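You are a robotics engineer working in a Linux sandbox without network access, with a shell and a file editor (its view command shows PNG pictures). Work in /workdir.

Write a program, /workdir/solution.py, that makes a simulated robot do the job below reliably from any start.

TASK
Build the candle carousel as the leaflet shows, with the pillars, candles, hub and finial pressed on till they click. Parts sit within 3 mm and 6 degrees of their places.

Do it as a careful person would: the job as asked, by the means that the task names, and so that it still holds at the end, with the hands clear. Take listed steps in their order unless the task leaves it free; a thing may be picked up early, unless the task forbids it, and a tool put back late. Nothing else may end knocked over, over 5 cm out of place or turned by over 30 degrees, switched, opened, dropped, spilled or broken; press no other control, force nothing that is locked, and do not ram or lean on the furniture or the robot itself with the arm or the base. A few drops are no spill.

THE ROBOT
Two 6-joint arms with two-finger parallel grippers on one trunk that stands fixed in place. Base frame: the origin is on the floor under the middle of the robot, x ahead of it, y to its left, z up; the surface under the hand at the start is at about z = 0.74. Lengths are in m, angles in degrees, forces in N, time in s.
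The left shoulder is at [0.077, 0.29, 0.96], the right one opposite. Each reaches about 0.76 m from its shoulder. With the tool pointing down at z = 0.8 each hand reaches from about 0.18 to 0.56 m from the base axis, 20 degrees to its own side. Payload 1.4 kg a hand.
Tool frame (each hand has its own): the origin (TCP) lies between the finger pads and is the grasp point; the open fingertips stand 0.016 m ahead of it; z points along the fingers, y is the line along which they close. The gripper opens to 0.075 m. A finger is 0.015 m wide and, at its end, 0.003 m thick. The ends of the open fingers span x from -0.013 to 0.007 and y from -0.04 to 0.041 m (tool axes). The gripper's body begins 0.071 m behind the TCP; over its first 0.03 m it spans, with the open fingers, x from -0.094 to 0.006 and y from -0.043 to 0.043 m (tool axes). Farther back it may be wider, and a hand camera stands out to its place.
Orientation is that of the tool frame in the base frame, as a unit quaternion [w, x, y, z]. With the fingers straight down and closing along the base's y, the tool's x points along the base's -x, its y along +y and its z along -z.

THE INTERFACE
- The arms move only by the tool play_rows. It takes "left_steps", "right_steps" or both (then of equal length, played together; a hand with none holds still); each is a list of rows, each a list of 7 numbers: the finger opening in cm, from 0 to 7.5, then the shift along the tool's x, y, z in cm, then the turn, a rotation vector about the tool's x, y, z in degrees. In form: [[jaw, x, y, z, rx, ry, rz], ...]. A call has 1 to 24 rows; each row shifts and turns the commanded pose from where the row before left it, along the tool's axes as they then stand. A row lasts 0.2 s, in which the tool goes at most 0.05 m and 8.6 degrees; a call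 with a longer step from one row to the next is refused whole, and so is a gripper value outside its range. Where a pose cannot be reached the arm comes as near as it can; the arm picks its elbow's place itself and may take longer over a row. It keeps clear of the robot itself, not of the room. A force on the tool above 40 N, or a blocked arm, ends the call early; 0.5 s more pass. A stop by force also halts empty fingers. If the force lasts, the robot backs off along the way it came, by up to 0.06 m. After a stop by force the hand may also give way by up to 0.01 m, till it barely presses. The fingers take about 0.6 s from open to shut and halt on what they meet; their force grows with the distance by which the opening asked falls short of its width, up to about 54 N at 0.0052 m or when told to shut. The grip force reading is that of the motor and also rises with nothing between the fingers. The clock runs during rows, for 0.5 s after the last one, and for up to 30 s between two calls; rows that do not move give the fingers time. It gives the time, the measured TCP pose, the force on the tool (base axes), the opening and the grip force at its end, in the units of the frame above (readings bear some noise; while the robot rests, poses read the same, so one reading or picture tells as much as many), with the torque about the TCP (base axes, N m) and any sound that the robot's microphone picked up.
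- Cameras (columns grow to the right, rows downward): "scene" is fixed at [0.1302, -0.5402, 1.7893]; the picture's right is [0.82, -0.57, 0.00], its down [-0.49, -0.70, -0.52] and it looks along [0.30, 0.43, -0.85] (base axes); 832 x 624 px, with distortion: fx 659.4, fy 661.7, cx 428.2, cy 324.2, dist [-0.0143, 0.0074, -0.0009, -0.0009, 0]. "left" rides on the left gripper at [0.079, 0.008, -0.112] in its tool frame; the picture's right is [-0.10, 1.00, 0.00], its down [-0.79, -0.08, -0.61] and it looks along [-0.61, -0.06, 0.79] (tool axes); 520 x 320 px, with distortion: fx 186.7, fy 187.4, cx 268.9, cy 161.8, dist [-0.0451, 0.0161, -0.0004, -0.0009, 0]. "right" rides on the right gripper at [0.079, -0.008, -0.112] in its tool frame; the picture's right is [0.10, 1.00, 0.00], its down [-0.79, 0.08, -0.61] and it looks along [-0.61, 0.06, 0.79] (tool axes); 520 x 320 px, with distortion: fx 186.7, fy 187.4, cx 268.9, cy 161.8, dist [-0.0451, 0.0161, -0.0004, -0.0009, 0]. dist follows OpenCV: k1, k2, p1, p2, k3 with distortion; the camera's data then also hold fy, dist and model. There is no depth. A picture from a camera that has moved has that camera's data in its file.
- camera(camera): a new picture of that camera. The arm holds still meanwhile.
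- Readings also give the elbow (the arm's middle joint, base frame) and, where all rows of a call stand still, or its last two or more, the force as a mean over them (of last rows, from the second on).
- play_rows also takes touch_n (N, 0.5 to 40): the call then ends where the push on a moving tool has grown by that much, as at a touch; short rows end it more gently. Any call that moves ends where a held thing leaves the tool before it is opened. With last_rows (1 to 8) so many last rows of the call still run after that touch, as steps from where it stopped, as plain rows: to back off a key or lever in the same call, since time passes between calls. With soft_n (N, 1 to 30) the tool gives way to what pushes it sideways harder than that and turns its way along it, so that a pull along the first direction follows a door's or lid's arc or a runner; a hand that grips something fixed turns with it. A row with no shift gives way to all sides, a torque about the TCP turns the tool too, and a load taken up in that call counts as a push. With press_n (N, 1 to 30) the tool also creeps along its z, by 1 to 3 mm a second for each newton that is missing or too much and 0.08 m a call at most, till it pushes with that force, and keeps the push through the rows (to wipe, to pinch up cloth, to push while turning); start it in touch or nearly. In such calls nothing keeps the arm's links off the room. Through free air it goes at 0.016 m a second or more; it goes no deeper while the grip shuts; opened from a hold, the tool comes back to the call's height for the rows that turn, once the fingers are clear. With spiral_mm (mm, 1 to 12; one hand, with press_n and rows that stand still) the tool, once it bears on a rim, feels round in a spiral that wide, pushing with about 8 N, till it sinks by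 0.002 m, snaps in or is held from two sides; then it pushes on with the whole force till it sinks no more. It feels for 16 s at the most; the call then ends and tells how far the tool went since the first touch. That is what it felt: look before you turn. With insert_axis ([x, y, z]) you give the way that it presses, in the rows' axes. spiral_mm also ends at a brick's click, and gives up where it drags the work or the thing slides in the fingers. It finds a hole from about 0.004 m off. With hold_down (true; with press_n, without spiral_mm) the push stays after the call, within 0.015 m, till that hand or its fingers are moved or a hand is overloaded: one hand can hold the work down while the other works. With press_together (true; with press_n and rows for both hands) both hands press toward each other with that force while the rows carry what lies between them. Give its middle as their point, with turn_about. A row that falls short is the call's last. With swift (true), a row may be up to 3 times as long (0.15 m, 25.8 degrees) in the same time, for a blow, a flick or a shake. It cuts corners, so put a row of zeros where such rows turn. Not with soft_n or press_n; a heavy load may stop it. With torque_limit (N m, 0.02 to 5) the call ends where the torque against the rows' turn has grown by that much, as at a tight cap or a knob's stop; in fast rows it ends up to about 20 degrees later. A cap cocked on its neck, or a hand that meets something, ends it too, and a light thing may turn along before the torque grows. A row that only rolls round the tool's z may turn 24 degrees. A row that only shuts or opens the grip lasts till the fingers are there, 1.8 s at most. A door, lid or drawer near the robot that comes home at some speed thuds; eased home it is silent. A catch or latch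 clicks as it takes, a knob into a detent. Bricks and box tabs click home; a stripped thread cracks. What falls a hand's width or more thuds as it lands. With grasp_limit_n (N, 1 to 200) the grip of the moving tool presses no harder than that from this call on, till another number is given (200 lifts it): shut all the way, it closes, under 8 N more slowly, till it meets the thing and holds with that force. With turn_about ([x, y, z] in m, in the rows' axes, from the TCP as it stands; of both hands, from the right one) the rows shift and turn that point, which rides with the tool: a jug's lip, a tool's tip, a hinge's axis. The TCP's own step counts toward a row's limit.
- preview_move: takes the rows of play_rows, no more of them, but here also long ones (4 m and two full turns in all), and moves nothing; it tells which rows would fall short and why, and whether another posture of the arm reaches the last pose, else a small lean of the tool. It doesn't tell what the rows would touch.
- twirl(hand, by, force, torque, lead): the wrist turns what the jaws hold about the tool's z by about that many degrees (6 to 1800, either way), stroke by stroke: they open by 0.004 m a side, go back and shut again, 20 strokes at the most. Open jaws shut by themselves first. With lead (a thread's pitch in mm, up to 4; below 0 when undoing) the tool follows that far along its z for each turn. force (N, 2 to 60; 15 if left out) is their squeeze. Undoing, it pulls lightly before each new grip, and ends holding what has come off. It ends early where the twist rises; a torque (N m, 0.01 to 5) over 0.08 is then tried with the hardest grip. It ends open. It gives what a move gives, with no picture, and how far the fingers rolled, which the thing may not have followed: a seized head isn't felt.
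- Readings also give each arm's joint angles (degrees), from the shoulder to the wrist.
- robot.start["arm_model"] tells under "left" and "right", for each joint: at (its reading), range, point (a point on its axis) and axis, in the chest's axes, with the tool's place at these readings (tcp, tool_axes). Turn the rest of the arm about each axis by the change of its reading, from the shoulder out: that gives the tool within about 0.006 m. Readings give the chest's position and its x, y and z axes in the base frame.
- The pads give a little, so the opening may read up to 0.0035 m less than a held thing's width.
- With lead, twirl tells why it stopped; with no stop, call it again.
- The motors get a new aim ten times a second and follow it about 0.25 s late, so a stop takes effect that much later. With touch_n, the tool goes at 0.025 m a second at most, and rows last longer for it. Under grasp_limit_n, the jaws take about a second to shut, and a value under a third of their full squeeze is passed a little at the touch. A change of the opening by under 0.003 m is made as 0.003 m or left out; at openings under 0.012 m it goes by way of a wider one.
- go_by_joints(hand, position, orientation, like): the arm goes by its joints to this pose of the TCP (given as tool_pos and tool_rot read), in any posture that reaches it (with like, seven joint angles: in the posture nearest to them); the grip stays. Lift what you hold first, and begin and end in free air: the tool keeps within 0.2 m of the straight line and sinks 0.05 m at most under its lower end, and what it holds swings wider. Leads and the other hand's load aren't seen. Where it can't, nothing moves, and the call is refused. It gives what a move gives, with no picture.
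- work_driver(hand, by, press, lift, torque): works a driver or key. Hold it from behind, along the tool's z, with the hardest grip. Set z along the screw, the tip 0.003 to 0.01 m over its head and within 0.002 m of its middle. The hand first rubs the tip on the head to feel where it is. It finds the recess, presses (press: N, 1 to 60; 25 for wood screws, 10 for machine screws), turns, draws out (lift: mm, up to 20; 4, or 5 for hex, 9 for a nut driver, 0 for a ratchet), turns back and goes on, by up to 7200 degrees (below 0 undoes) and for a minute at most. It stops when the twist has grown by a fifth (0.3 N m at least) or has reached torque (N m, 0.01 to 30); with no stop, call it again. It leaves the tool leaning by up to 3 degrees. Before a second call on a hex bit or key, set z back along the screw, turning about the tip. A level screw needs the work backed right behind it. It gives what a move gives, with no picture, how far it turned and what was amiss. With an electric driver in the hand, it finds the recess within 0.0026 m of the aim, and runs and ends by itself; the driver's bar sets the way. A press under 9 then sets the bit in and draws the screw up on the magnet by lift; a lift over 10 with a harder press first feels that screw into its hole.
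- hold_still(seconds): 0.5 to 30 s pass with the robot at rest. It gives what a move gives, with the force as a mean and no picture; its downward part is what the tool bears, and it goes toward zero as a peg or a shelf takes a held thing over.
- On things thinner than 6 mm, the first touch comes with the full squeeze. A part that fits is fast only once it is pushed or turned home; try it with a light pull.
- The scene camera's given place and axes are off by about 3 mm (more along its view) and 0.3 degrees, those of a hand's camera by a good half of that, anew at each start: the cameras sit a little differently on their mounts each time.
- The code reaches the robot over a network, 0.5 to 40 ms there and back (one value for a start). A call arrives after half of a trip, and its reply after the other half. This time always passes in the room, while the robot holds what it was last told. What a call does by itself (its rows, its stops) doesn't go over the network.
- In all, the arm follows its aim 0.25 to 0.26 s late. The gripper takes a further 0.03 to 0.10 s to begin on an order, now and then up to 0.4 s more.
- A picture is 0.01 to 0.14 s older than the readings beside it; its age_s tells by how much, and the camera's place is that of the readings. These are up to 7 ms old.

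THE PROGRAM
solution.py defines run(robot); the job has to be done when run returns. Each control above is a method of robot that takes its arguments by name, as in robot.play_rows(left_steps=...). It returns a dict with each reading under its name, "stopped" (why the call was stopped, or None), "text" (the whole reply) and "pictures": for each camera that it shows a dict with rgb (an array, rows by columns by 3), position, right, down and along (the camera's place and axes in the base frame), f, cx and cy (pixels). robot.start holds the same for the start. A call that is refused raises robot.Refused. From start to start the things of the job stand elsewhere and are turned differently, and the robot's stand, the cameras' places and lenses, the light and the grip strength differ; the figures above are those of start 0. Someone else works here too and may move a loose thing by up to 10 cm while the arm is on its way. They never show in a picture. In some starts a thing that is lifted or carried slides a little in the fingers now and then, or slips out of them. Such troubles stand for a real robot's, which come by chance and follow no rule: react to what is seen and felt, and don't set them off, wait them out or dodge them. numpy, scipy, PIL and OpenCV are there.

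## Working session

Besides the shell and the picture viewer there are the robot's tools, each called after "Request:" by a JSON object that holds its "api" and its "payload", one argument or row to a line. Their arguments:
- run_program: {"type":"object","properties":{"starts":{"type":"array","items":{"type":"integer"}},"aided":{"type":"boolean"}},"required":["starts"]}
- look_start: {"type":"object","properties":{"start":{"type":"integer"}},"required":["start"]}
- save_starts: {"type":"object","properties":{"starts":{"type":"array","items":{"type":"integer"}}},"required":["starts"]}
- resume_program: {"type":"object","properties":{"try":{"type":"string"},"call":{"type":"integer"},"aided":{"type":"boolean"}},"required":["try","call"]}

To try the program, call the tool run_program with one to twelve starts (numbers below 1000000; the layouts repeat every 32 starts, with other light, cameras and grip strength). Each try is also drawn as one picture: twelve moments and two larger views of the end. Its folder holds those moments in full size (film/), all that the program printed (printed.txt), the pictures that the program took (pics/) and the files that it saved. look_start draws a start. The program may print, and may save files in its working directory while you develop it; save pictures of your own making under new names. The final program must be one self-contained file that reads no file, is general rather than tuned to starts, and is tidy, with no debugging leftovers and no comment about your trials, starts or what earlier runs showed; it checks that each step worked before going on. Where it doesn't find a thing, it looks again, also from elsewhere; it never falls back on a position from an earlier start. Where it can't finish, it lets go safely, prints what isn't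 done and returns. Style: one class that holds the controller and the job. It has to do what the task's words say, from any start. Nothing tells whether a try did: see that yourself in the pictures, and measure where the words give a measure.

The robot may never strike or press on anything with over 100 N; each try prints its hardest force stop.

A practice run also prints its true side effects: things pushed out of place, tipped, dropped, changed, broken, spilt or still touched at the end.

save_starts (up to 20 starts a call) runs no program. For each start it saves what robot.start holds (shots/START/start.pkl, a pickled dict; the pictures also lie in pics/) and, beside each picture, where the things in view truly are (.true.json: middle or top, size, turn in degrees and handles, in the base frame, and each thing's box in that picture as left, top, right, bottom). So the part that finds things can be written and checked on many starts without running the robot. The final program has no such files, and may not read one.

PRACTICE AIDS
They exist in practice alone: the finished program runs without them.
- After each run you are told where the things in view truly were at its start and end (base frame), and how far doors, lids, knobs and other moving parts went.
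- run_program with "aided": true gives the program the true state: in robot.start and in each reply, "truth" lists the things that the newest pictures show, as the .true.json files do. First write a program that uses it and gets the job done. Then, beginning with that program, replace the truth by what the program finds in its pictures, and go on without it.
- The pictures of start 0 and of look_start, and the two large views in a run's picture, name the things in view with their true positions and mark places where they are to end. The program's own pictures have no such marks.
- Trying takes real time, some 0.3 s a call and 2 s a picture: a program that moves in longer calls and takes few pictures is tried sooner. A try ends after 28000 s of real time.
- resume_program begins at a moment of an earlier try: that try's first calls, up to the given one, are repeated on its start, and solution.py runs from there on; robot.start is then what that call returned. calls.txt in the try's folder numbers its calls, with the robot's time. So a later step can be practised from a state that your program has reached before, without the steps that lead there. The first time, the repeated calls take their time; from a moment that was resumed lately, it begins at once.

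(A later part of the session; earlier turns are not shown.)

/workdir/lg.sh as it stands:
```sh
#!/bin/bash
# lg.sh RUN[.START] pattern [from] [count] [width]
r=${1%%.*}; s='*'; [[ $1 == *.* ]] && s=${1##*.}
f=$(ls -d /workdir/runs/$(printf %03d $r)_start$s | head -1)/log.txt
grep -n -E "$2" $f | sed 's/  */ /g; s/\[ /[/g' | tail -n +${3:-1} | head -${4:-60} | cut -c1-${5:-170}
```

View /workdir/v/m.png

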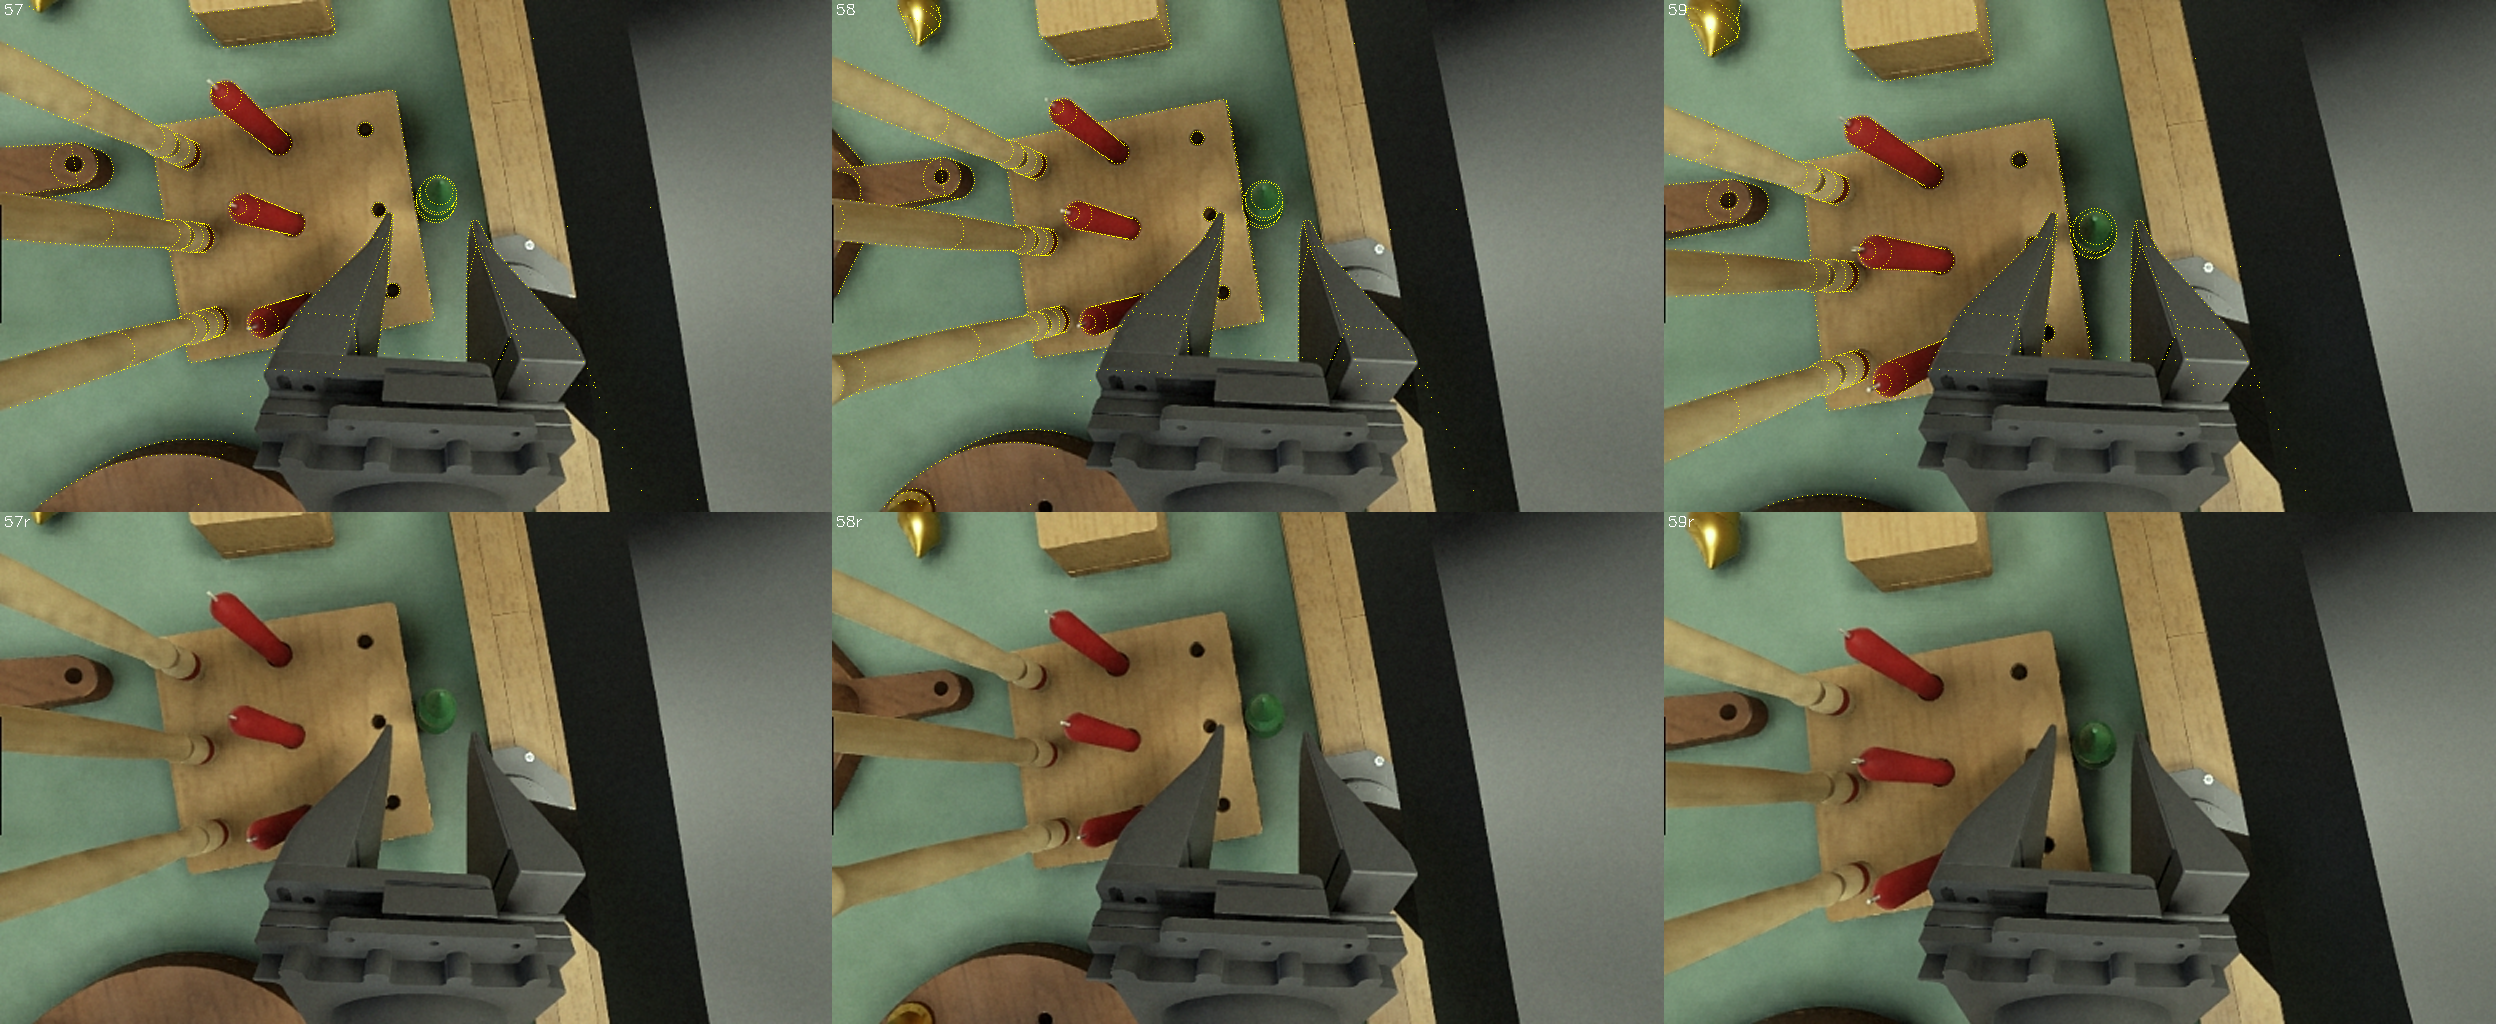

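```bash
cd /workdir && cat src/g_find.py
```

```text
    # ------------------------------------------------------------ finding things

    def note(self, *a): pass

    def measure_table(self, view):
        """Widen the table's known bounds to where the picture shows its top."""
        x, y = np.mgrid[0.1:1.1:0.005, -0.8:0.95:0.005]
        grid = np.stack([x, y, np.full_like(x, TABLE_Z)], -1)
        pixels = project(view, grid)
        green = (sample(SHARES[colour_codes(view), TABLE], pixels) > 0.95) & in_picture(view, pixels)
        inner = grid[green & (green.sum(0) > 20) & (green.sum(1) > 20)[:, None]][:, :2]
        self.table = np.array([np.vstack([self.table[:1], inner]).min(0), np.vstack([self.table[1:], inner]).max(0)])
        return view

    def perches(self, kind):
        """Whether things of this kind may lie on top of others."""
        return kind in PERCHING or kind in self.fallen

    def suppose(self, thing, T, holder=None):
        """Take a loose thing to be about there: in a holder, on the bare table, or perched on something."""
        if holder is not None:
            if holder.shape is None:
                return self.assume(thing, T, holder, 2.5 * IN_HAND, apply(inv(T), holder.T[:3, 3]))
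            return self.assume(thing, T, holder, spread(0.5, 2, 0.3, 5), TIPS.get(thing.kind, np.zeros(3)))
        if self.perches(thing.kind) and self.gaps(thing, T).min() < 6 * MM:
            return self.assume(thing, T, None, spread(6, 8, 5))
        flat = thing.kind in FLAT and tilt_of(T) < DEG
        self.assume(thing, T, None, spread(6, 0, 0, 8) if flat else spread(6, 1.5, 0.5, 8))

    def gaps(self, thing, T):
        """How far points of a thing in this pose are from the other things."""
        points = apply(T, SURFACES[thing.kind][0])
        return np.min([np.ones(len(points))] + [
            distance(other.shape, apply(inv(other.T), points)) for other in self.things if other is not thing
            and np.linalg.norm(other.T[:3, 3] - T[:3, 3]) < 2 * (other.shape.radius + thing.shape.radius)], 0)

    def topples(self, thing, T):
        """Whether nothing would keep a thing in this pose."""
        points = apply(T, SURFACES[thing.kind][0])
        borne = points[np.minimum(points[:, 2] - TABLE_Z, self.gaps(thing, T)) < 8 * MM] - apply(T, thing.shape.centre)
        return not len(borne) or (borne @ about(Z, ALL_ROUND)[:, 0].T).max(0).min() < -10 * MM

    def sight(self, canvas, T, holder, size):
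        """Fit the probe to the picture from this pose on, and tell how well a patch of that size bears it out."""
        probe = self.probe
        self.suppose(probe, T, holder)
        share, count = agreement(self.fit(canvas.view, [probe], [probe], (4, 3, 2, 1.5))[0])
        (gain,), (seen,), (area,), hits = *colour_fit(canvas, probe.kind, probe.T[None]), share * count
        self.tried.append((probe.kind, share, count, gain / area, gain/max(seen,size,1), area, holder is not None, probe.T))
        middle = apply(probe.T, probe.shape.centre)[:2]
        if (middle < self.table[0] - 20 * MM).any() or middle[1] > self.table[1, 1] + 20 * MM:
            return Sighting()
        if count < 12 or gain < (0.05 * seen if holder else max(0.25 * seen, 0.2 * area)):
            return Sighting()
        share += 0.6 * max(gain / max(area, size) - 0.45, 0)
        if holder is None:
            share *= (1 - 2 * (self.gaps(probe, probe.T) < -2.5 * MM).mean()) * (1 - 0.3 * self.topples(probe, probe.T))
        return Sighting(max(share, 0) ** 2 * gain, share, probe.T, holder, size, hits)

    def best_sighting(self, canvas, poses, holder, size):
        """The best that can be made of some guessed poses."""
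        kind, best, tried = self.probe.kind, Sighting(), []
        gains, _, areas = colour_fit(canvas, kind, np.array(poses))
        for k in np.argsort(-gains):
            poor = gains[k] < max((0.05 if holder else 0.2) * areas[k], 0.7 * gains.max())
            if poor or len(tried) >= 10 or best.share > 1.05 and kind not in self.fallen:
                break
            if not any(alike(kind, poses[k], other) for other in tried):
                best = max(best, self.sight(canvas, poses[k], holder, size))
                tried += [poses[k], self.probe.T]
        if best.share < 0.3:
            return best
        rivals = [best.T @ spin(turn * DEG) for turn in TURNS.get(kind, ())]
        if kind == "vane" and kind in self.fallen and holder is None and canvas.view.camera is not self.scene:
            rivals.append(turned_over(best.T))
        return max([best] + [self.sight(canvas, rival, holder, size) for rival in rivals])

    def sockets(self, kind, ignored=None):
        """The free holes for things of a kind in the holders that they come in."""
        places = [Place(holder, at, SOCKET_DEPTHS[kind]) for name, at in SOCKETS.get(kind, []) for holder in self.things
                  if holder.kind == name]
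        taken = [thing.T[:3, 3] for thing in self.things if thing.parent is not None and thing is not ignored]
        return [place for place in places if all(np.linalg.norm(place.T[:3, 3] - point) > 8 * MM for point in taken)]

    def sightings(self, canvas, kind):
        """Things of one kind that a picture shows, in holders and lying about, as long as more turn up."""
        self.probe.kind, self.probe.shape, fresh = kind, SHAPES[kind], True
        sockets = [([place.T], place.host, 0) for place in self.sockets(kind)]
        sockets += [([seat.T], seat.host, 0) for seat in self.vacant(kind) if seat in self.served]
        rests = RESTS[kind] + FALLS.get(kind, []) * (kind in self.fallen)
        while fresh:
            fresh, patches = False, ((guesses(canvas, kind, rests, self.perches(kind), blob, self.rng), None, len(blob))
                                     for blob in blobs(canvas, kind))
            for batches in (sockets, patches):
                least = 0.7 if kind in PERCHING and kind != "tree" else 0.6
                for one in sorted((self.best_sighting(canvas, *batch) for batch in batches), key=lambda s: -s.share):
                    if one.share > least and self.sight(canvas, one.T, one.holder, one.size).share > least:
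                        fresh = batches is patches
                        paint(canvas, [self.probe])
                        yield one

    def check_built(self, view):
        """Notice when a picture shows that the rotor has spun or that a built-in part has left its seat."""
        built = [thing for thing in self.built() if thing.parent is thing.seat.host]
        if not built or not shows(view, self.first("base"), 0.4):
            return
        rotor, hub = self.first("turntable"), self.first("hub")
        for kinds in (POKES, ("tree",) if hub.seat else ()):
            marks, before = [thing for thing in built if thing.kind in kinds], rotor.anchor
            share, count = agreement(view.cache["found"], *marks) if marks else (1, 0)
            if count > 15 and share < 0.35:
                self.jostle(rotor)
                self.find_spin(view, rotor, math.pi, 0.3 * count + 5, None if kinds is POKES else marks)
                if kinds is not POKES:
                    hub.anchor = inv(rotor.anchor) @ before @ hub.anchor
                self.align(view)
        for thing in built:
            share, count = agreement(view.cache["found"], thing)
            caged = thing.kind in ("tree", "pillar") and self.first("yoke").seat
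            if count > 25 and share < 0.2 and len(self.riders(thing)) == 1 and not caged:
                others = [other for other in self.things if other is not thing] + self.robot_parts
                (gain,), _, (area,) = colour_fit(make_canvas(view, others, self.table), thing.kind, thing.T[None])
                self.note("GONE?", thing.kind, "%.2f/%d %.2f" % (share, count, gain / area), thing.T[:3, 3] / MM)
                if gain < -0.3 * area:
                    self.lose(thing)

    def resettle(self, view, thing, sighting):
        """Take a thing, with what is built onto it, to be where it has been sighted."""
        if not alike(thing.kind, sighting.T, thing.T):
            self.restless.add(thing)
            self.rates.pop(thing, None)
        self.suppose(thing, nearest_turn(sighting.T, thing.T, SYMMETRY.get(thing.kind)), sighting.holder)
        self.homes.add((thing.kind, round(thing.anchor[0, 3], 2)))
        self.learn(*self.fit(view, [thing], [thing], (2, 1.5))[1])
        for part in self.built() if thing.kind == "base" else ():
            self.pin(part, part.seat)
        for printed in self.loose() if thing.kind == "leaflet" else ():
            behind, beside, _ = apply(inv(thing.T), printed.T[:3, 3])
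            if behind > 0.02 and abs(beside) < 0.23:
                self.things.remove(printed)

    def review(self, view, suspect=None):
        """Search a picture for what is missing or not where it should be, and for a suspect that may have fallen."""
        self.check_built(view)
        suspect = suspect if suspect and suspect.kind in self.fallen else None
        shares = {o.thing: agreement([o]) for o in view.cache.get("found", ())}
        doubted = {thing: share for thing, (share, count) in shares.items()
                   if thing in self.loose() and count >= 12 and (share < 0.6 or thing is suspect)}
        if not doubted and len(self.things) == len(self.kit):
            return
        self.things = [thing for thing in self.things if thing not in doubted]
        canvas = make_canvas(view, self.things + self.robot_parts, self.table)
        for kind in KIT:
            unsure = []
            for thing in (thing for thing in doubted if thing.kind == kind):
                (gain,), (seen,), (area,) = colour_fit(canvas, kind, thing.T[None])
                self.note("DOUBT", kind, "%.2f/%d" % shares[thing], "%.2f %.2f" % (gain / area, seen / area), thing.T[:3, 3] / MM)
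                if seen < 0.3 * area and gain > -0.15 * area:
                    self.things.append(thing)
                    paint(canvas, [thing])
                elif gain > -0.15 * area:
                    unsure.append(thing)
            missing = [thing for thing in self.kit if thing.kind == kind and thing not in self.things + unsure]
            sightings = self.sightings(canvas, kind)
            while missing + unsure and (sighting := next(sightings, None)):
                middle = apply(sighting.T, SHAPES[kind].centre)
                within_reach = (120 if kind == "base" else 30) * MM
                near = [one for one in unsure if np.linalg.norm(apply(one.T, one.shape.centre) - middle) < within_reach]
                for thing in (near or missing or sorted(unsure, key=doubted.get) * bool(sighting.share > 0.9))[:1]:
                    self.note("SIGHT", kind, "%.2f" % sighting.share, "was %.2f" % doubted[thing] if thing in doubted else "new", sighting.T[:3, 3] / MM, bool(sighting.holder), gap(thing.T, sighting.T)[:3] / MM if thing in doubted else "")
                    better = thing in missing or sighting.share > doubted[thing] + 0.3
                    if better or not alike(kind, sighting.T, thing.T):
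                        self.resettle(view, thing, sighting)
                    thing.seat = next((seat for seat in self.vacant(kind) if seat.host is sighting.holder
                                       and np.linalg.norm(gap(seat.T, thing.T)[:3]) < seat.depth - 3 * MM), None)
                    self.things.append(thing)
                    (missing if thing in missing else unsure).remove(thing)
            self.things += unsure
            paint(canvas, unsure)

    def watch(self):
        """Measure how fast those vanes turn that keep moving by themselves."""
        before, seen, rates = {vane: vane.T for vane in self.adrift()}, self.time, {}
        if before:
            self.pause(4 if self.surveyed else 0.5)
            view, most = self.picture(), 3 * (self.time - seen)
            for vane, T in before.items():
                self.pick(view, vane, crept(vane.anchor, np.r_[0, np.arange(-most, most, 1.2)] * DEG), 3)
                rates[vane] = yaw_of(vane.T @ inv(T)) / (self.time - seen)
        self.rates = {vane: rate for vane, rate in rates.items() if abs(rate) > 0.8 * DEG}
        self.restless = set(self.rates)

    def straying(self, T, angle):
        """For what share of its way a vane that creeps round so far is off the table or out of the hands' reach."""
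        points = crept(T, np.linspace(0, angle, 16))[:, :2, 3]
        reach = np.min([np.linalg.norm(points - arm.foot[:2], axis=1) for arm in self.arms], 0)
        return np.mean((reach > 0.71) | ((points < self.table[0]) | (points > self.table[1])).any(1))

    def loose(self, kind=None):
        """The known things, of some kind or of all, that are neither built in nor held."""
        return [thing for thing in self.things if kind in (None, thing.kind) and thing.seat is None
                and all(thing is not arm.load for arm in self.arms)]

    def vantage(self, arm, point, distance, floor=0.0, along=Z):
        """A clear pose above some height from which the arm's camera sees a point, best along a line."""
        count, camera = 1500, arm.camera.local
        tools = pose(R=hand_axes(self.rng.uniform(-math.pi, math.pi, count), self.rng.uniform(-0.4, 1.1, count)))
        aims = tools[:, :3, :3] @ camera[:3, :3] @ unit(np.array([0, -0.35, 1]))
        lengths = distance * self.rng.uniform(0.8, 1.5, count)
        tools[:, :3, 3] = point - lengths[:, None] * aims - tools[:, :3, :3] @ camera[:3, 3]
        q, slack = joints_for(arm, tools)
        costs = 5 * lengths - 2 * np.abs(aims @ along) + 0.5 * np.abs(q - arm.joints) @ LEVERS
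        balls, solids = hand_balls(arm.jaw), self.solids()
        screens = [(thing.shape, thing.T) for thing in self.things + self.robot_parts
                   if thing.parent is not arm.hand]
        for k in np.argsort(costs):
            if (slack[k] > 8 * DEG and apply(tools[k], balls[:, :3])[:, 2].min() > floor
                    and self.room(arm, q[k:k + 1], balls, solids)[0] > 25 * MM
                    and cast(screens, point - lengths[k] * aims[k], aims[k:k + 1])[0][0] > 0.8 * lengths[k]):
                return tools[k]
        raise Trouble(f"the {arm.name} camera cannot see there")

    def survey(self):
        """Find the kit with the fixed camera, then with the hands' cameras, which also sets the arms right."""
        self.surveyed = True
        for arm in self.arms:
            self.park(arm)
        self.review(self.measure_table(self.look()))
        for arm in self.arms:
            for x, y in SURVEY:
                point = np.array([self.table[0, 0] + x, -SIDE[arm.name] * y, TABLE_Z])
                self.travel(arm, self.vantage(arm, point, 0.36, 0.97))
                self.review(self.look(arm))
            self.park(arm)
        for kind in KIT:
            if kind in ("leaflet", "base") or kind in SEATS:
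                self.search(kind, 6 if kind != "base" else 20)
        self.setbacks = 0

    def search(self, kind, views):
        """Look for the missing things of a kind near where they were last, and from elsewhere."""
        for count in range(views):
            missing = [thing for thing in self.kit if thing.kind == kind and thing not in self.things]
            if not missing:
                return
            point = np.r_[self.rng.uniform(self.table[0] + 0.05, np.minimum(self.table[1], 0.8) - 0.08), TABLE_Z]
            if missing[0].T[2, 3] > 0 and count % 3 != 2 and count < 9:
                point[:2] = missing[0].T[:2, 3] + self.rng.normal(0, 0.015 * count, 2)
            arm = self.arms[int(point[1] < self.rng.uniform(-0.1, 0.15))]
            self.note("SEARCH", kind, point / MM, arm.name)
            try:
                self.engage(arm, WIDE)
                self.travel(arm, self.vantage(arm, point, *((0.25, 0.86) if kind in PERCHING else (0.36, 0.97))))
                self.review(self.look(arm))
            except Trouble:
                self.review(self.look())
        self.setbacks += views // 5
```

```bash
cd /workdir && cat src/d_fit.py src/d2_detect.py
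```

```text
from c_camera import *
# ---------------------------------------------------------------- fitting outlines to pictures


@dataclass
class Outline:
    """The visible edge samples of one thing in one view, with the colour step expected at each."""
    view: View
    thing: Frame
    points: np.ndarray
    normals: np.ndarray
    filters: np.ndarray
    index: np.ndarray
    offsets: np.ndarray = None
    trust: np.ndarray = None


def shade(material, normal, rays):
    """The colours of surfaces; lacquered tops gleam when seen at a flat angle."""
    upness = np.clip(normal[:, 2:], -0.4, 1)
    colour = COLOURS[material, 1] + upness * (COLOURS[material, 0] - COLOURS[material, 1])
    gleam = np.minimum(3 * (1 - np.abs(rays[:, 2:])) ** 5, 0.9) * (upness > 0.9) * (material == RED)[:, None]
    return colour + gleam * (COLOURS[PAPER, 0] - colour)


def outlines(view, wanted, things, pitch=2.5, reach=2):
    """Outlines of the wanted things, as far as the other things leave them in sight."""
    things = list(things) + [thing for thing in wanted if thing not in things]
    solids = [(thing.shape, thing.T) for thing in things]
    eye, parts = view.T[:3, 3], []
    for thing in wanted:
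        T = solids[things.index(thing)][1]
        points, tangents = outline_points(thing.shape, apply(inv(T), eye))
        spots = apply(T, points)
        pixels = project(view, spots)
        along = project(view, spots + 1e-4 * tangents @ T[:3, :3].T) - pixels
        density = np.linalg.norm(along, axis=1) * thing.shape.spacing / 1e-4 / pitch
        keep = np.flatnonzero((np.diff(np.floor(np.cumsum(np.minimum(density, 1))), prepend=0) > 0)
                              & in_picture(view, pixels))
        parts.append((keep, points[keep], spots[keep], pixels[keep], unit(along[keep]) @ [[0, 1], [-1, 0]],
                      np.full(len(keep), things.index(thing))))
    if not parts or not sum(len(part[0]) for part in parts):
        return []
    index, points, spots, pixels, normals, owner = (np.concatenate(column) for column in zip(*parts))
    seen = cast(solids, eye, unit(spots - eye))[0] > np.linalg.norm(spots - eye, axis=1) - 1.5 * MM
    index, points, pixels, normals, owner = (a[seen] for a in (index, points, pixels, normals, owner))
    if not len(index):
        return []
    sides, colours, covered = [], [], True
    for sign in (-1, 1):
        rays = pixel_rays(view, pixels + 1.2 * sign * normals)
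        sides.append(cast(solids, eye, rays))
        behind = sample(view.image, pixels + sign * (reach + 1.5) * normals)
        covered &= (np.abs(behind - behind[:, 1:2] * (1, 1, 0.9)).max(1) < 0.07 * behind[:, 1] + 3) & (
            (sides[-1][1] != owner) | (sides[-1][2] < DARK))
        colours.append(np.where(np.isin(sides[-1][2], (TABLE, PAPER))[:, None] & (sides[-1][1] != owner)[:, None],
                                behind, shade(*sides[-1][2:], rays)))
    before, after = colours
    step, level = after - before, (after + before) / 2
    size = np.linalg.norm(level, axis=1, keepdims=True)
    along_level = (step * level).sum(1, keepdims=True) * level / size ** 2
    filters = step - 0.8 * along_level
    contrast = (filters * step).sum(1)
    greening = np.subtract(sides[1][2] == GREEN, sides[0][2] == GREEN, dtype=float)
    around = sample(view.image, pixels - np.multiply.outer([reach + 1.5, reach + 7], greening[:, None] * normals))
    greening *= (around[..., 1].max(0) < 0.7 * COLOURS[TABLE, 0, 1]) & ((sides[0][2] == TABLE) | (sides[1][2] == TABLE))
    good = (contrast > (0.085 * size[:, 0] + 3) ** 2) | (greening != 0)
    good &= ((sides[0][1] == owner) | (sides[1][1] == owner)) & ~covered
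    for side in sides:
        good &= (side[1] == owner) | (side[2] != DARK)
    filters = np.c_[filters * ((greening == 0) / np.maximum(contrast, 1e-9))[:, None], greening]
    chosen = [(thing, good & (owner == things.index(thing))) for thing in wanted]
    return [Outline(view, thing, points[rows], normals[rows], filters[rows], index[rows])
            for thing, rows in chosen if rows.any()]


def edge_strength(outline, pixels, blur):
    """How much of its expected colour step each sample meets at these pixels (sample by trial)."""
    across, down = (sample(g, pixels) for g in gradients(outline.view, blur))
    slope = across * outline.normals[:, None, :1] + down * outline.normals[:, None, 1:]
    return np.einsum("ntc,nc->nt", slope, outline.filters) * 2.5 * math.hypot(blur, 1.1)


def outline_pixels(outline):
    return project(outline.view, apply(outline.thing.T, outline.points))


def match(outline, reach):
    """Find the best fitting edge within about `reach` pixels of each sample."""
    steps = np.arange(-reach - 1.5, reach + 1.51, 0.5)
    pixels = outline_pixels(outline)[:, None] + steps[:, None] * outline.normals[:, None]
    strength = edge_strength(outline, pixels, 0.6)
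    left, mid, right = strength[:, :-2], strength[:, 1:-1], strength[:, 2:]
    merit = np.where((mid >= left) & (mid > right), np.clip(mid, 0, 0.7), 0)
    k, i = (merit * np.exp(-0.5 * (steps[1:-1] / reach) ** 2)).argmax(1), np.arange(len(merit))
    left, mid, right = left[i, k], mid[i, k], right[i, k]
    outline.offsets = steps[k + 1] + 0.25 * np.clip((right - left) / np.maximum(2 * mid - left - right, 1e-6), -1, 1)
    outline.trust = np.clip((merit[i, k] - 0.15) / 0.4, 0, 1)


def pixel_rates(outline):
    """For each frame that moves this outline in its picture: pixels along the normals per unit of its error."""
    view = outline.view
    chain, eyes = lineage(outline.thing), lineage(view.camera)
    spots, R = apply(chain[0][2], outline.points), eyes[0][2][:3, :3]
    local = apply(inv(eyes[0][2]), spots)
    here = to_pixels(view, local)
    rate = np.stack([((to_pixels(view, local + 1e-5 * axis) - here) * outline.normals).sum(1)
                     for axis in (X, Y, Z)], 1) @ R.T / 1e-5
    rates = {}
    for sign, line in ((1, chain), (-1, eyes)):
        for frame, outer, T in line:
            block = np.c_[rate @ outer[:3, :3], np.cross(spots - T[:3, 3], rate) @ outer[:3, :3]]
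            rates[frame] = rates.get(frame, 0) + sign * block @ frame.basis
    return rates


def edge_equations(found, free, reach):
    """The outlines matched to edges: rates by the free frames' errors, offsets in pixels, and trust."""
    blocks = []
    for outline in found:
        match(outline, reach)
        rates = pixel_rates(outline)
        blocks.append(np.hstack([rates.get(frame, np.zeros((len(outline.points), len(frame.rows))))
                                 for frame in free]))
    return (np.vstack(blocks), *(np.concatenate([getattr(o, name) for o in found]) for name in ("offsets", "trust")))


def agreement(found, *things):
    """The share of edge samples (of some things, or of all) that lie on a fitting edge, and how many there are."""
    hits = [o.trust * (np.abs(o.offsets) < 1.0) for o in found if not things or o.thing in things]
    hits = np.concatenate(hits) if hits else np.zeros(0)
    return (float(hits.mean()) if len(hits) else 0.0), len(hits)


def belies(view, thing, least=0.2):
    """Whether a picture ought to show a thing's edges but does not."""
    share, count = agreement(view.cache["found"], thing)
    return count >= 20 and share < least


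def shows(view, thing, least):
    """Whether a picture bears a thing's pose out, as far as it can tell."""
    share, count = agreement(view.cache["found"], thing)
    return share >= least or count < 12


def best_turn(view, found, degrees):
    """The turn of the camera about its own axes at which the outlines meet most edges."""
    local = [apply(inv(view.T) @ o.thing.T, o.points) for o in found]
    ticks = np.arange(-degrees, degrees + 0.01, 0.6)
    turns = np.array([(a, b, c) for a in ticks for b in ticks if a * a + b * b <= degrees ** 2 + 0.1
                      for c in (-0.4 * degrees, 0, 0.4 * degrees)]) * DEG
    matrices = Rotation.from_rotvec(turns).as_matrix()
    merit = 1 + sum(np.clip(edge_strength(o, to_pixels(view, np.einsum("nj,tjk->ntk", points, matrices)), 1.5),
                            0, 0.7).sum(0) for o, points in zip(found, local))
    return turns[(merit * (1 - 0.15 * (turns ** 2).sum(1) / (degrees * DEG) ** 2)).argmax()]
from d_fit import *
# ---------------------------------------------------------------- searching pictures by colour

# A material, then means and spreads of log(red / green), log(green / blue) and log(green).
TINTS = [(TABLE, -0.18, 0.20, 4.95, 0.035, 0.04, 0.25), (TABLE, -0.16, 0.28, 4.5, 0.05, 0.07, 0.3),
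         (TABLE, -0.21, 0.26, 4.1, 0.06, 0.07, 0.25),
         (PALE, 0.05, 0.29, 5.29, 0.035, 0.04, 0.2), (PALE, 0.11, 0.42, 4.9, 0.05, 0.09, 0.3),
         (TAN, 0.16, 0.42, 5.03, 0.035, 0.05, 0.2), (TAN, 0.21, 0.54, 4.45, 0.04, 0.07, 0.35),
         (BROWN, 0.27, 0.36, 4.58, 0.05, 0.06, 0.25), (BROWN, 0.33, 0.48, 4.05, 0.06, 0.08, 0.35),
         (RED, 0.55, 0.12, 4.6, 0.2, 0.08, 0.35), (RED, 1.0, 0.22, 3.8, 0.22, 0.08, 0.35),
         (BRASS, 0.3, 1.1, 4.35, 0.14, 0.28, 0.45), (GREEN, -0.44, 0.5, 4.15, 0.1, 0.12, 0.4),
         (DARK, 0, 0.12, 3.9, 0.05, 0.09, 0.6), (PAPER, 0.02, 0.14, 5.2, 0.035, 0.055, 0.25)]
ALL_ROUND = np.arange(24) * 15 * DEG
SYMMETRY = {"vane": ALL_ROUND[:1], "yoke": THIRDS, "base": THIRDS, "turntable": THIRDS, "hub": SIXTHS,
            "tray": ALL_ROUND[::12], "block": ALL_ROUND[::6], "rack": ALL_ROUND[::12], "leaflet": ALL_ROUND[:1]}


def share_table():
    """For each colour, in steps of four, how much it tells for each material."""
    red, green, blue = np.log(np.mgrid[2:256:4, 2:256:4, 2:256:4].astype(np.float32) + 8)
    features = np.stack([red - green, green - blue, green], -1)
    table = np.zeros((64, 64, 64, len(COLOURS)), np.float32)
    for material, *numbers in TINTS:
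        means, spreads = numbers[:3], numbers[3:]
        table[..., material] += np.exp(-0.5 * (((features - means) / spreads) ** 2).sum(-1)) / np.prod(spreads)
    return ((table / (table.sum(-1, keepdims=True) + 1)) ** 0.5).reshape(-1, len(COLOURS))


def resting(kind, roll, pitch):
    R = about(Y, pitch * DEG) @ about(X, roll * DEG)
    return pose(Z * (TABLE_Z - (SHAPES[kind].edge_points @ R[2]).min()), R)


SHARES = share_table()
# Roll and pitch in which things rest: as laid out, and after a fall.
RESTS = dict.fromkeys(SHAPES, [(0, 0)]) | {
    "turntable": [(0, 25), (0, 0)], "tree": [(0, 0), (0, 97.5), (0, 60)], "pillar": [(0, 90)], "candle": [(0, 90)],
    "finial": [(0, 85)], "vane": [(-30, 8), (0, 0), (-25, -6), (-25, 18)]}
FALLS = {"turntable": [(0, 45), (0, 70), (0, 106)], "candle": [(0, 0)], "finial": [(0, 0)], "vane": [(-76, -5)],
         "hub": [(0, 56), (0, 90), (0, 155)], "yoke": [(160, 0), (180, 20)]}
SOCKETS = {kind: [("rack", pose(np.array([x, y, z]) * MM)) for x in rows for y in RACK_COLUMNS]
           for kind, rows, z in (("pillar", (-55, 55), 10), ("tree", (-55, 55), 10.7), ("candle", (0,), 6))}
SOCKETS["turntable"] = [("block", pose(Z * 4.5 * MM))]
SOCKETS["vane"] = [("tray", pose(np.array([*at, 24.3]) * MM) @ spin(a)) for at in TRAY_HOLES for a in ALL_ROUND[::6]]


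def sunflower(count):
    """Points spread evenly over a disc of radius 1."""
    steps = np.arange(count) + 0.5
    return np.sqrt(steps / count)[:, None] * np.c_[np.cos(2.4 * steps), np.sin(2.4 * steps)]


HEIGHTS = np.linspace(-0.99, 0.99, 90)
DIRECTIONS = np.c_[unit(sunflower(len(HEIGHTS))) * np.sqrt(1 - HEIGHTS ** 2)[:, None], HEIGHTS]


def surface(kind):
    """Patches of a thing's outside: middles, materials, and the areas they show toward each of DIRECTIONS."""
    shape, hits = SHAPES[kind], []
    solids = [(shape, pose())] + [(SHAPES["candle"], at) for name, at in SOCKETS["candle"] if name == kind]
    for k, toward in enumerate(DIRECTIONS):
        eye = shape.centre + 5 * toward
        rays = unit(shape.radius * sunflower(1200) @ swing(Z, toward)[:, :2].T - 5 * toward)
        depth, owner, material, _ = cast(solids, eye, rays)
        hits.append(np.c_[eye + np.minimum(depth, 9)[:, None] * rays, material, np.full(len(rays), k)][owner >= 0])
    hits, area = np.vstack(hits), math.pi * shape.radius ** 2 / 1200
    cells = np.c_[hits[:, :3] / math.sqrt(len(hits) * area / len(DIRECTIONS) / 40), hits[:, 3]].round()
    _, first, cell = np.unique(cells @ [1, 1e2, 1e4, 1e6], return_index=True, return_inverse=True)
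    areas = np.zeros((len(DIRECTIONS), len(first)), np.float32)
    np.add.at(areas, (hits[:, 4].astype(int), cell), area)
    middles = np.stack([np.bincount(cell, column) for column in hits.T[:3]], 1) / np.bincount(cell)[:, None]
    return np.float32(middles), hits[first, 3].astype(int), areas


SURFACES = {kind: surface(kind) for kind in SHAPES}


def colour_codes(view):
    """Each pixel's row in SHARES."""
    if "codes" not in view.cache:
        view.cache["codes"] = (np.clip(view.image, 0, 255).astype(np.int32) >> 2) @ [4096, 64, 1]
    return view.cache["codes"]


@dataclass
class Canvas:
    """What the known things should look like in a picture, at half its resolution; DARK where it cannot be told."""
    view: View
    rays: np.ndarray
    depth: np.ndarray
    material: np.ndarray


def make_canvas(view, things, table):
    pixels = np.mgrid[0.5:view.image.shape[1]:2, 0.5:view.image.shape[0]:2].T
    eye, rays = view.T[:3, 3], pixel_rays(view, pixels).reshape(*pixels.shape[:2], 3)
    depth = (TABLE_Z - eye[2]) / np.minimum(rays[..., 2], -1e-3)
    spots = eye[:2] + depth[..., None] * rays[..., :2]
    canvas = Canvas(view, rays, depth, np.where(((spots > table[0]) & (spots < table[1])).all(-1), TABLE, DARK))
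    paint(canvas, things)
    return canvas


def paint(canvas, things):
    depth, _, material, _ = cast([(thing.shape, thing.T) for thing in things], canvas.view.T[:3, 3],
                                 canvas.rays.reshape(-1, 3))
    nearer = depth < canvas.depth.ravel()
    canvas.depth.ravel()[nearer] = depth[nearer]
    canvas.material.ravel()[nearer] = np.where(material > GREEN, DARK, material)[nearer]


def gains_at(canvas, u, v, material):
    """How much better these pixels fit a material than they fit what is known, and which of them can tell."""
    codes, known = colour_codes(canvas.view)[v, u], canvas.material[v >> 1, u >> 1]
    telling = known != DARK
    return (SHARES[codes, material] - SHARES[codes, known]) * telling, telling


def colour_fit(canvas, kind, poses):
    """For each pose of a thing, in pixels: what it would gain, its area in sight, and its whole area."""
    points, materials, areas = SURFACES[kind]
    view, local = canvas.view, (inv(canvas.view.T) @ poses).astype(np.float32)
    x, y, z = spots = np.moveaxis(local[:, :3, :3] @ points.T + local[:, :3, 3:], 1, 0)
    toward = -unit((spots.mean(2).T[:, None] @ local[:, :3, :3])[:, 0])
    blend, depth = np.exp(40 * (toward @ np.float32(DIRECTIONS.T) - 1)), np.sqrt(x * x + y * y + z * z)
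    area = blend / blend.sum(1, keepdims=True) @ areas * depth * float(view.K[0, 0]) ** 2 / np.maximum(z, 0.03) ** 3
    pixels = to_pixels(view, np.moveaxis(spots, 0, -1))
    inside = in_picture(view, pixels, 0)
    u, v = ((pixels[..., k] * inside + 0.5).astype(int) for k in (0, 1))
    gains, telling = gains_at(canvas, u, v, materials)
    seen = area * (inside & telling & (depth < canvas.depth[v >> 1, u >> 1] + 25 * MM))
    return (seen * gains).sum(1), seen.sum(1), area.sum(1)


def alike(kind, A, B):
    """Whether two poses of a thing are about the same, but for its symmetry."""
    probes = SHAPES[kind].edge_points[::len(SHAPES[kind].edge_points) // 8].T
    apart = (A @ spin(SYMMETRY.get(kind, ALL_ROUND)) - B)[:, :3] @ np.vstack([probes, np.ones(probes.shape[1])])
    return np.linalg.norm(apart, axis=1).max(1).min() < 6 * MM + 0.1 * SHAPES[kind].radius


def main_material(kind):
    _, materials, areas = SURFACES[kind]
    return np.bincount(materials, areas.sum(0)).argmax()


def blobs(canvas, kind):
    """Patches of pixels, largest first, that have a thing's colour and are not accounted for."""
    rows, columns = np.ogrid[:canvas.view.image.shape[0], :canvas.view.image.shape[1]]
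    gains = cv2.blur(gains_at(canvas, columns, rows, main_material(kind))[0], (3, 3))
    core = cv2.erode(gains, np.ones((2, 2))) > 0.5
    labels = cv2.connectedComponents(cv2.dilate(np.uint8(core), np.ones((3, 3))))[1] * core
    sizes = np.bincount(labels.ravel())[1:]
    for label in np.argsort(-sizes)[:10]:
        v, u = np.nonzero(labels == label + 1)
        area = sizes[label] * (np.median(canvas.depth[v >> 1, u >> 1]) / canvas.view.K[0, 0]) ** 2
        if area > 0.12 * SURFACES[kind][2].sum(1).mean():
            yield np.c_[u, v]


def guesses(canvas, kind, rests, perching, blob, rng):
    """Poses in which a thing that lies about would account for a patch of pixels."""
    (points, materials, _), eye, count = SURFACES[kind], canvas.view.T[:3, 3], 700
    seeds, points = rng.choice(blob, count), points[materials == main_material(kind)]
    rays = pixel_rays(canvas.view, seeds)
    under = np.minimum(eye[2] + canvas.depth[seeds[:, 1] >> 1, seeds[:, 0] >> 1] * rays[:, 2] - TABLE_Z, 38 * MM)
    ways = rng.integers(len(rests), size=count)
    yaws = rng.uniform(-1, 1, count) * (0.3 if kind == "leaflet" else math.pi)
    poses = spin(yaws) @ np.array([resting(kind, *angles) for angles in rests])[ways]
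    poses[:, 2, 3] += under * perching
    marks = np.einsum("nij,nj->ni", poses[:, :3, :3], rng.choice(points, count)) + poses[:, :3, 3]
    poses[:, :3, 3] += eye + rays * (marks[:, 2:] - eye[2]) / rays[:, 2:] - marks
    order = np.argsort(-colour_fit(canvas, kind, poses)[0])
    niches = np.unique((10 * ways + yaws // (math.pi / 4))[order], return_index=True)[1]
    poses = poses[order[np.union1d(np.sort(niches)[:20], range(6))]]
    size, centre = points.std(0).max() * 2, pose(points.mean(0))
    for scale in (0.3, 0.2, 0.14, 0.09, 0.06, 0.04, 0.025):
        steps = rng.normal(size=(len(poses), 12, 6)) * [size, size, 0, 0, 0, 1.5] * scale * (np.arange(12) > 0)[:, None]
        trials = nudged((poses @ centre)[:, None], steps) @ inv(centre)
        gains = colour_fit(canvas, kind, trials.reshape(-1, 4, 4))[0].reshape(len(poses), -1)
        poses = trials[np.arange(len(poses)), gains.argmax(1)][np.argsort(-gains.max(1))[:max(10, len(poses) - 3)]]
    return list(poses)


FLAT = ("leaflet", "base", "tray", "rack", "block", "yoke", "hub")
PERCHING = ("vane", "tree", "pillar", "candle", "finial", "hub")
TURNS = {"base": np.arange(8, 120, 8), "tray": [90], "rack": [90], "turntable": np.arange(15, 120, 15), "hub": [20, 40]}


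def turned_over(T):
    """The pose of a vane on the table that lies in the same place, but the other way up."""
    other = spin(yaw_of(T)) @ resting("vane", *((150, 3) if T[2, 2] > 0 else (-30, 8)))
    return pose((apply(T, SHAPES["vane"].centre) - apply(other, SHAPES["vane"].centre)) * (1, 1, 0)) @ other


def nearest_turn(T, near, turns):
    """Pose T spun as close to `near` as it gets: by one of some even turns, or by any angle if there are none."""
    turn = yaw_of(inv(T) @ near)
    return T @ spin(turn if turns is None else turn - wrap(turn, 2 * math.pi / len(turns)))
```

```bash
cd /workdir && grep -n "def cast" -A32 src/b_shapes.py src/c_camera.py | cut -c1-160; grep -n "def raised" -A5 src/*.py; grep -n "def spread" -A6 src/*.py; grep -n '"tree"' src/b2_parts.py; cat t_ck.py; cat t_tree3.py | head -60
```

```text
src/b_shapes.py:122:def cast(solids, origin, rays):
src/b_shapes.py-123-    """First hits of unit rays on (shape, pose) pairs: distance, solid index, material, normal."""
src/b_shapes.py-124-    n = len(rays)
src/b_shapes.py-125-    depth, owner = np.full(n, np.inf), np.full(n, -1)
src/b_shapes.py-126-    material, normal = np.full(n, TABLE), np.tile(Z, (n, 1))
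src/b_shapes.py-127-    for index, (shape, T) in enumerate(solids):
src/b_shapes.py-128-        to_centre = apply(T, shape.centre) - origin
src/b_shapes.py-129-        reach = to_centre @ to_centre - shape.radius ** 2
src/b_shapes.py-130-        near = np.flatnonzero(rays @ to_centre > (math.sqrt(reach) if reach > 0 else -np.inf))
src/b_shapes.py-131-        if not len(near):
src/b_shapes.py-132-            continue
src/b_shapes.py-133-        local = (origin - T[:3, 3]) @ T[:3, :3], rays[near] @ T[:3, :3]
src/b_shapes.py-134-        hits = [hit_cones(shape.cones, *local)] if len(shape.cones) else []
src/b_shapes.py-135-        if len(shape.planes):
src/b_shapes.py-136-            hits.append(hit_hulls(shape.planes, shape.hull_material, *local))
src/b_shapes.py-137-        for t, facing, kind in hits:
src/b_shapes.py-138-            first = t < depth[near]
src/b_shapes.py-139-            rows = near[first]
src/b_shapes.py-140-            depth[rows], owner[rows], material[rows] = t[first], index, kind[first]
src/b_shapes.py-141-            normal[rows] = facing[first] @ T[:3, :3].T
src/b_shapes.py-142-    return depth, owner, material, normal
src/b_shapes.py-143-
src/b_shapes.py-144-
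src/b_shapes.py-145-def outline_points(shape, eye):
src/b_shapes.py-146-    """Edge and silhouette samples, with tangents, of a shape seen from a point in its own frame."""
src/b_shapes.py-147-    if not len(shape.flanks):
src/b_shapes.py-148-        return shape.edge_points, shape.edge_tangents
src/b_shapes.py-149-    x, y, z0, z1, r0, r1, _ = shape.cones[shape.flanks[:, 0].astype(int)].T
src/b_shapes.py-150-    share, slope = shape.flanks[:, 1], (r1 - r0) / (z1 - z0)
src/b_shapes.py-151-    cosine = (r0 + slope * (eye[2] - z0)) / np.hypot(eye[0] - x, eye[1] - y)
src/b_shapes.py-152-    points, tangents = [shape.edge_points], [shape.edge_tangents]
src/b_shapes.py-153-    for sign in (-1, 1):
src/b_shapes.py-154-        a = np.arctan2(eye[1] - y, eye[0] - x) + sign * np.arccos(np.clip(cosine, -1, 1))
src/a_geometry.py:94:def raised(T, height):
src/a_geometry.py-95-    return pose(Z * height) @ T
src/a_geometry.py-96-
src/a_geometry.py-97-
src/a_geometry.py-98-def swing(a, b):
src/a_geometry.py-99-    """The smallest rotation that takes direction a to direction b."""
src/c_camera.py:30:def spread(shift, turn, height=None, yaw=None):
src/c_camera.py-31-    """Standard deviations from mm and degrees; height and yaw may differ from the rest."""
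src/c_camera.py-32-    return np.array([shift * MM, shift * MM, (shift if height is None else height) * MM,
src/c_camera.py-33-                     turn * DEG, turn * DEG, (turn if yaw is None else yaw) * DEG])
src/c_camera.py-34-
src/c_camera.py-35-
src/c_camera.py-36-def lineage(frame):
35:        "tree": make_shape(lathe([(0, 3.5, BROWN), (8.6, 3.5), (8.6, 12.9), (19.7, 12.9), (26.5, 8.5), (26.5, 10.8),
"""load a checkpoint offline: from t_ck import *; s=ck('043_start9/c893')"""
from dev import *
class Fake:
    start=None; Refused=Exception
def ck(path):
    os.makedirs('/tmp/w',exist_ok=True); os.chdir('/tmp/w')
    s=Dev.restore(Fake(),f'/workdir/runs/{path}.ck'); s.p=lambda *a:print(*a); return s
from t_ck import *
s=ck('064_start213/c285'); s.p=lambda *a:None; s.fallen=set()
TR={'A':(258,-330,763),'B':(186,-377,751),'C':(192,-278,759)}
ims=[]
for n in map(int,sys.argv[1:]):
    v,th,d=load_look(f'/workdir/runs/064_start213/looks/{n:03d}.pkl')
    s.things=[t for t in th if t.kind not in('finger','palm') and not(t.kind=='tree' and t.T[0,3]<.3)]
    s.robot_parts=[t for t in th if t.kind in('finger','palm')]
    s.tried=[]; canvas=make_canvas(v,s.things+s.robot_parts,s.table)
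    list(itertools.islice(s.sightings(canvas,'tree'),4)); print('look',n,s.table.ravel()/MM); best={}
    for kind,share,count,ga,gs,area,h,T in s.tried:
        m=apply(T,[0,0,.0315])/MM; k=min(TR,key=lambda k:np.linalg.norm(m-TR[k]))
        key=(k,round(tilt_of(T)/DEG/30))
        if np.linalg.norm(m-TR[k])<30 and share+.6*max(gs-.45,0)>best.get(key,(0,))[0]: best[key]=(share+.6*max(gs-.45,0),share,count,ga,gs,area,T,m-TR[k])
    for key,(tot,share,count,ga,gs,area,T,e) in sorted(best.items()):
        print('  ',key[0],'tilt %.0f tot %.2f share %.2f/%d gain/area %.2f gain/size %.2f area %.0f'%(tilt_of(T)/DEG,tot,share,count,ga,gs,area),e.round(0))
    tr=[Frame(max((b for kk,b in best.items() if kk[0]==k),key=lambda b:b[0])[6],None,'tree',SHAPES['tree']) for k in TR if any(kk[0]==k for kk in best)]
    v.image=np.clip(v.image*1.8,0,255)
    ims.append(draw(v,s.things+tr,4,(*project(v,np.array([.19,-.33,.75])),130),only=tr)); cv2.putText(ims[-1],str(n),(3,14),0,.5,(255,255,255))
tile(ims,3)
```

```bash
cd /workdir && for s in 220 222 212 309 210 229 231 234 236; do echo "== $s"; ./lg.sh 71.$s 'TROUBLE|stopped|GONE|thud|pop|REPRESS' 0 30 200; done
```

```text
== 220
328:[601] play r 1 at [417.9 -47.2 911.1] w 29.1 heard: pop
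350:[620] TROUBLE something keeps the jaws from the hub
485:[851] TROUBLE the jaws missed the vane
490:[851] REPRESS vane [419.5 -5.9 962.7] 8 1 0 2.5
570:[1008] TROUBLE the vane lies otherwise than expected
603:[1070] TROUBLE the vane lies otherwise than expected
682:[1232] REPRESS finial [438.6 -1.3 963.3] 8 1 1 3.1
== 222
342:[588] HELD UP stopped in row 1 (right hand): the held thing left the tool; the commanded pose is now the measured one stopped in row 1 (right hand): the held thing left the tool; the commanded pos
343:[588] TROUBLE the yoke slipped out
367:[629] play r 1 at [547.8 -6.4 920.7] w 25.6 heard: pop, pop
380:[633] REPRESS pillar [519.2 -69.2 747.4] 7 2 1 -0.2
403:[684] play r 1 at [550.7 -8.1 954.8] w 55.0 heard: pop
416:[696] REPRESS pillar [519.3 -69.1 747.3] 9 3 1 -0.2
427:[720] REPRESS pillar [626.7 -1.6 747.3] 9 3 1 0.0
607:[1129] play l 1 at [515.4 22.9 983.9] w 9.1 heard: pop, pop
608:[1130] play l 1 at [511. 25.2 977.4] w 9.1 heard: pop
619:[1135] REPRESS pillar [519.7 -69.1 747.1] 11 6 2 -0.4
629:[1159] REPRESS pillar [626.6 -1.3 747. ] 12 6 1 -0.2
640:[1184] REPRESS pillar [514.2 57.3 747. ] 12 6 1 -0.4
649:[1214] REPRESS pillar [626.7 -1.3 747. ] 12 6 1 -0.2
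== 212
258:[449] GONE? pillar 0.00/83 0.00 [467.8 129.4 746.2]
272:[472] GONE? pillar 0.00/85 0.00 [467.7 129. 746.3]
296:[524] GONE? pillar 0.19/42 0.02 [587.1 173. 746.2]
334:[633] play l 1 at [508.1 185.5 921.4] w 26.8 heard: pop
336:[636] play l 1 at [505.9 185. 914.6] w 26.8 heard: pop, pop
357:[659] GONE? yoke 0.16/108 0.07 [514.8 185.9 887.3]
388:[719] GONE? hub 0.00/99 0.04 [515.5 186.2 930.5]
486:[884] GONE? yoke 0.03/32 -0.00 [515.6 185.5 886.8]
522:[946] GONE? yoke 0.17/43 0.03 [515.5 185.7 886.8]
523:[946] GONE? vane 0.01/47 -0.00 [498.2 196.8 961.1]
535:[957] GONE? yoke 0.19/43 0.05 [515.7 185.8 886.7]
536:[957] GONE? vane 0.00/54 -0.00 [499.1 196. 961.5]
== 309
171:[239] TROUBLE the vane has crept out of the jaws' way
339:[502] TROUBLE something keeps the jaws from the tree
859:[1456] play r 19 {'firm': True} at [369.6 -4.4 986.7] w 17.5 heard: snap, pop
868:[1458] GONE? finial 0.07/29 0.55 [379. -4.4 961.7]
876:[1482] GONE? finial 0.15/28 0.63 [378.9 -4.6 962.2]
== 210
== 229
75:[112] TROUBLE the creeping vane is not where it was heading
180:[276] GONE? tree 0.00/45 -0.00 [428.4 -39.8 768.6]
189:[295] GONE? tree 0.00/43 -0.00 [427.6 -38.3 769.1]
209:[314] GONE? tree 0.02/40 -0.00 [427.3 -38.2 769.2]
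394:[686] play r 1 at [456. -26.9 919.6] w 25.5 heard: pop
== 231
426:[731] play r 1 at [488.8 48. 919.5] w 25.2 heard: pop, pop, pop
604:[1041] GONE? yoke 0.01/55 0.06 [488.8 55. 887.5]
605:[1041] GONE? vane 0.05/106 0.11 [473.5 42.5 960.5]
606:[1041] GONE? vane 0.05/112 -0.06 [491.1 35.5 960.5]
607:[1041] GONE? vane 0.00/134 -0.21 [486.6 73.3 960.9]
648:[1116] GONE? vane 0.11/129 0.36 [492.1 36.8 960.2]
649:[1116] GONE? vane 0.14/70 0.05 [501.2 68.2 960.6]
== 234
163:[236] TROUBLE something keeps the jaws from the tree
221:[348] TROUBLE the creeping vane is not where it was heading
363:[642] GONE? pillar 0.12/71 0.02 [386.8 210.4 747.3]
394:[706] play r 1 at [425.8 146.4 920.6] w 26.7 heard: pop
395:[706] play r 1 at [425.4 146.7 918.9] w 26.7 heard: pop
407:[710] REPRESS pillar [501.3 155.8 747.3] 7 2 1 0.0
429:[756] GONE? candle 0.00/26 0.05 [471. 238.7 759.6]
458:[806] GONE? hub 0.04/103 0.11 [428.5 150.4 931. ]
582:[1046] GONE? vane 0.03/31 -0.00 [411.7 159.9 960.9]
654:[1214] HELD UP stopped in row 1 (right hand): the force on the tool passed its limit at 40 N (the readings are from after the stop); the commanded pose is now the measured one stops so far: 1, the
655:[1214] TROUBLE the right arm was stopped
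698:[1284] GONE? vane 0.08/48 -0.00 [427.5 169. 960.7]
== 236
398:[669] play r 1 at [490.8 41.7 919.9] w 27.1 heard: pop
431:[725] play l 23 {'firm': True} at [493.7 50.6 954.7] w 54.6 heard: snap, pop
440:[727] REPRESS pillar [569.5 33. 746.8] 8 2 1 -0.1
449:[751] REPRESS pillar [468.8 110.6 746.9] 8 2 1 -0.1
681:[1220] TROUBLE no clear way for the right arm
```

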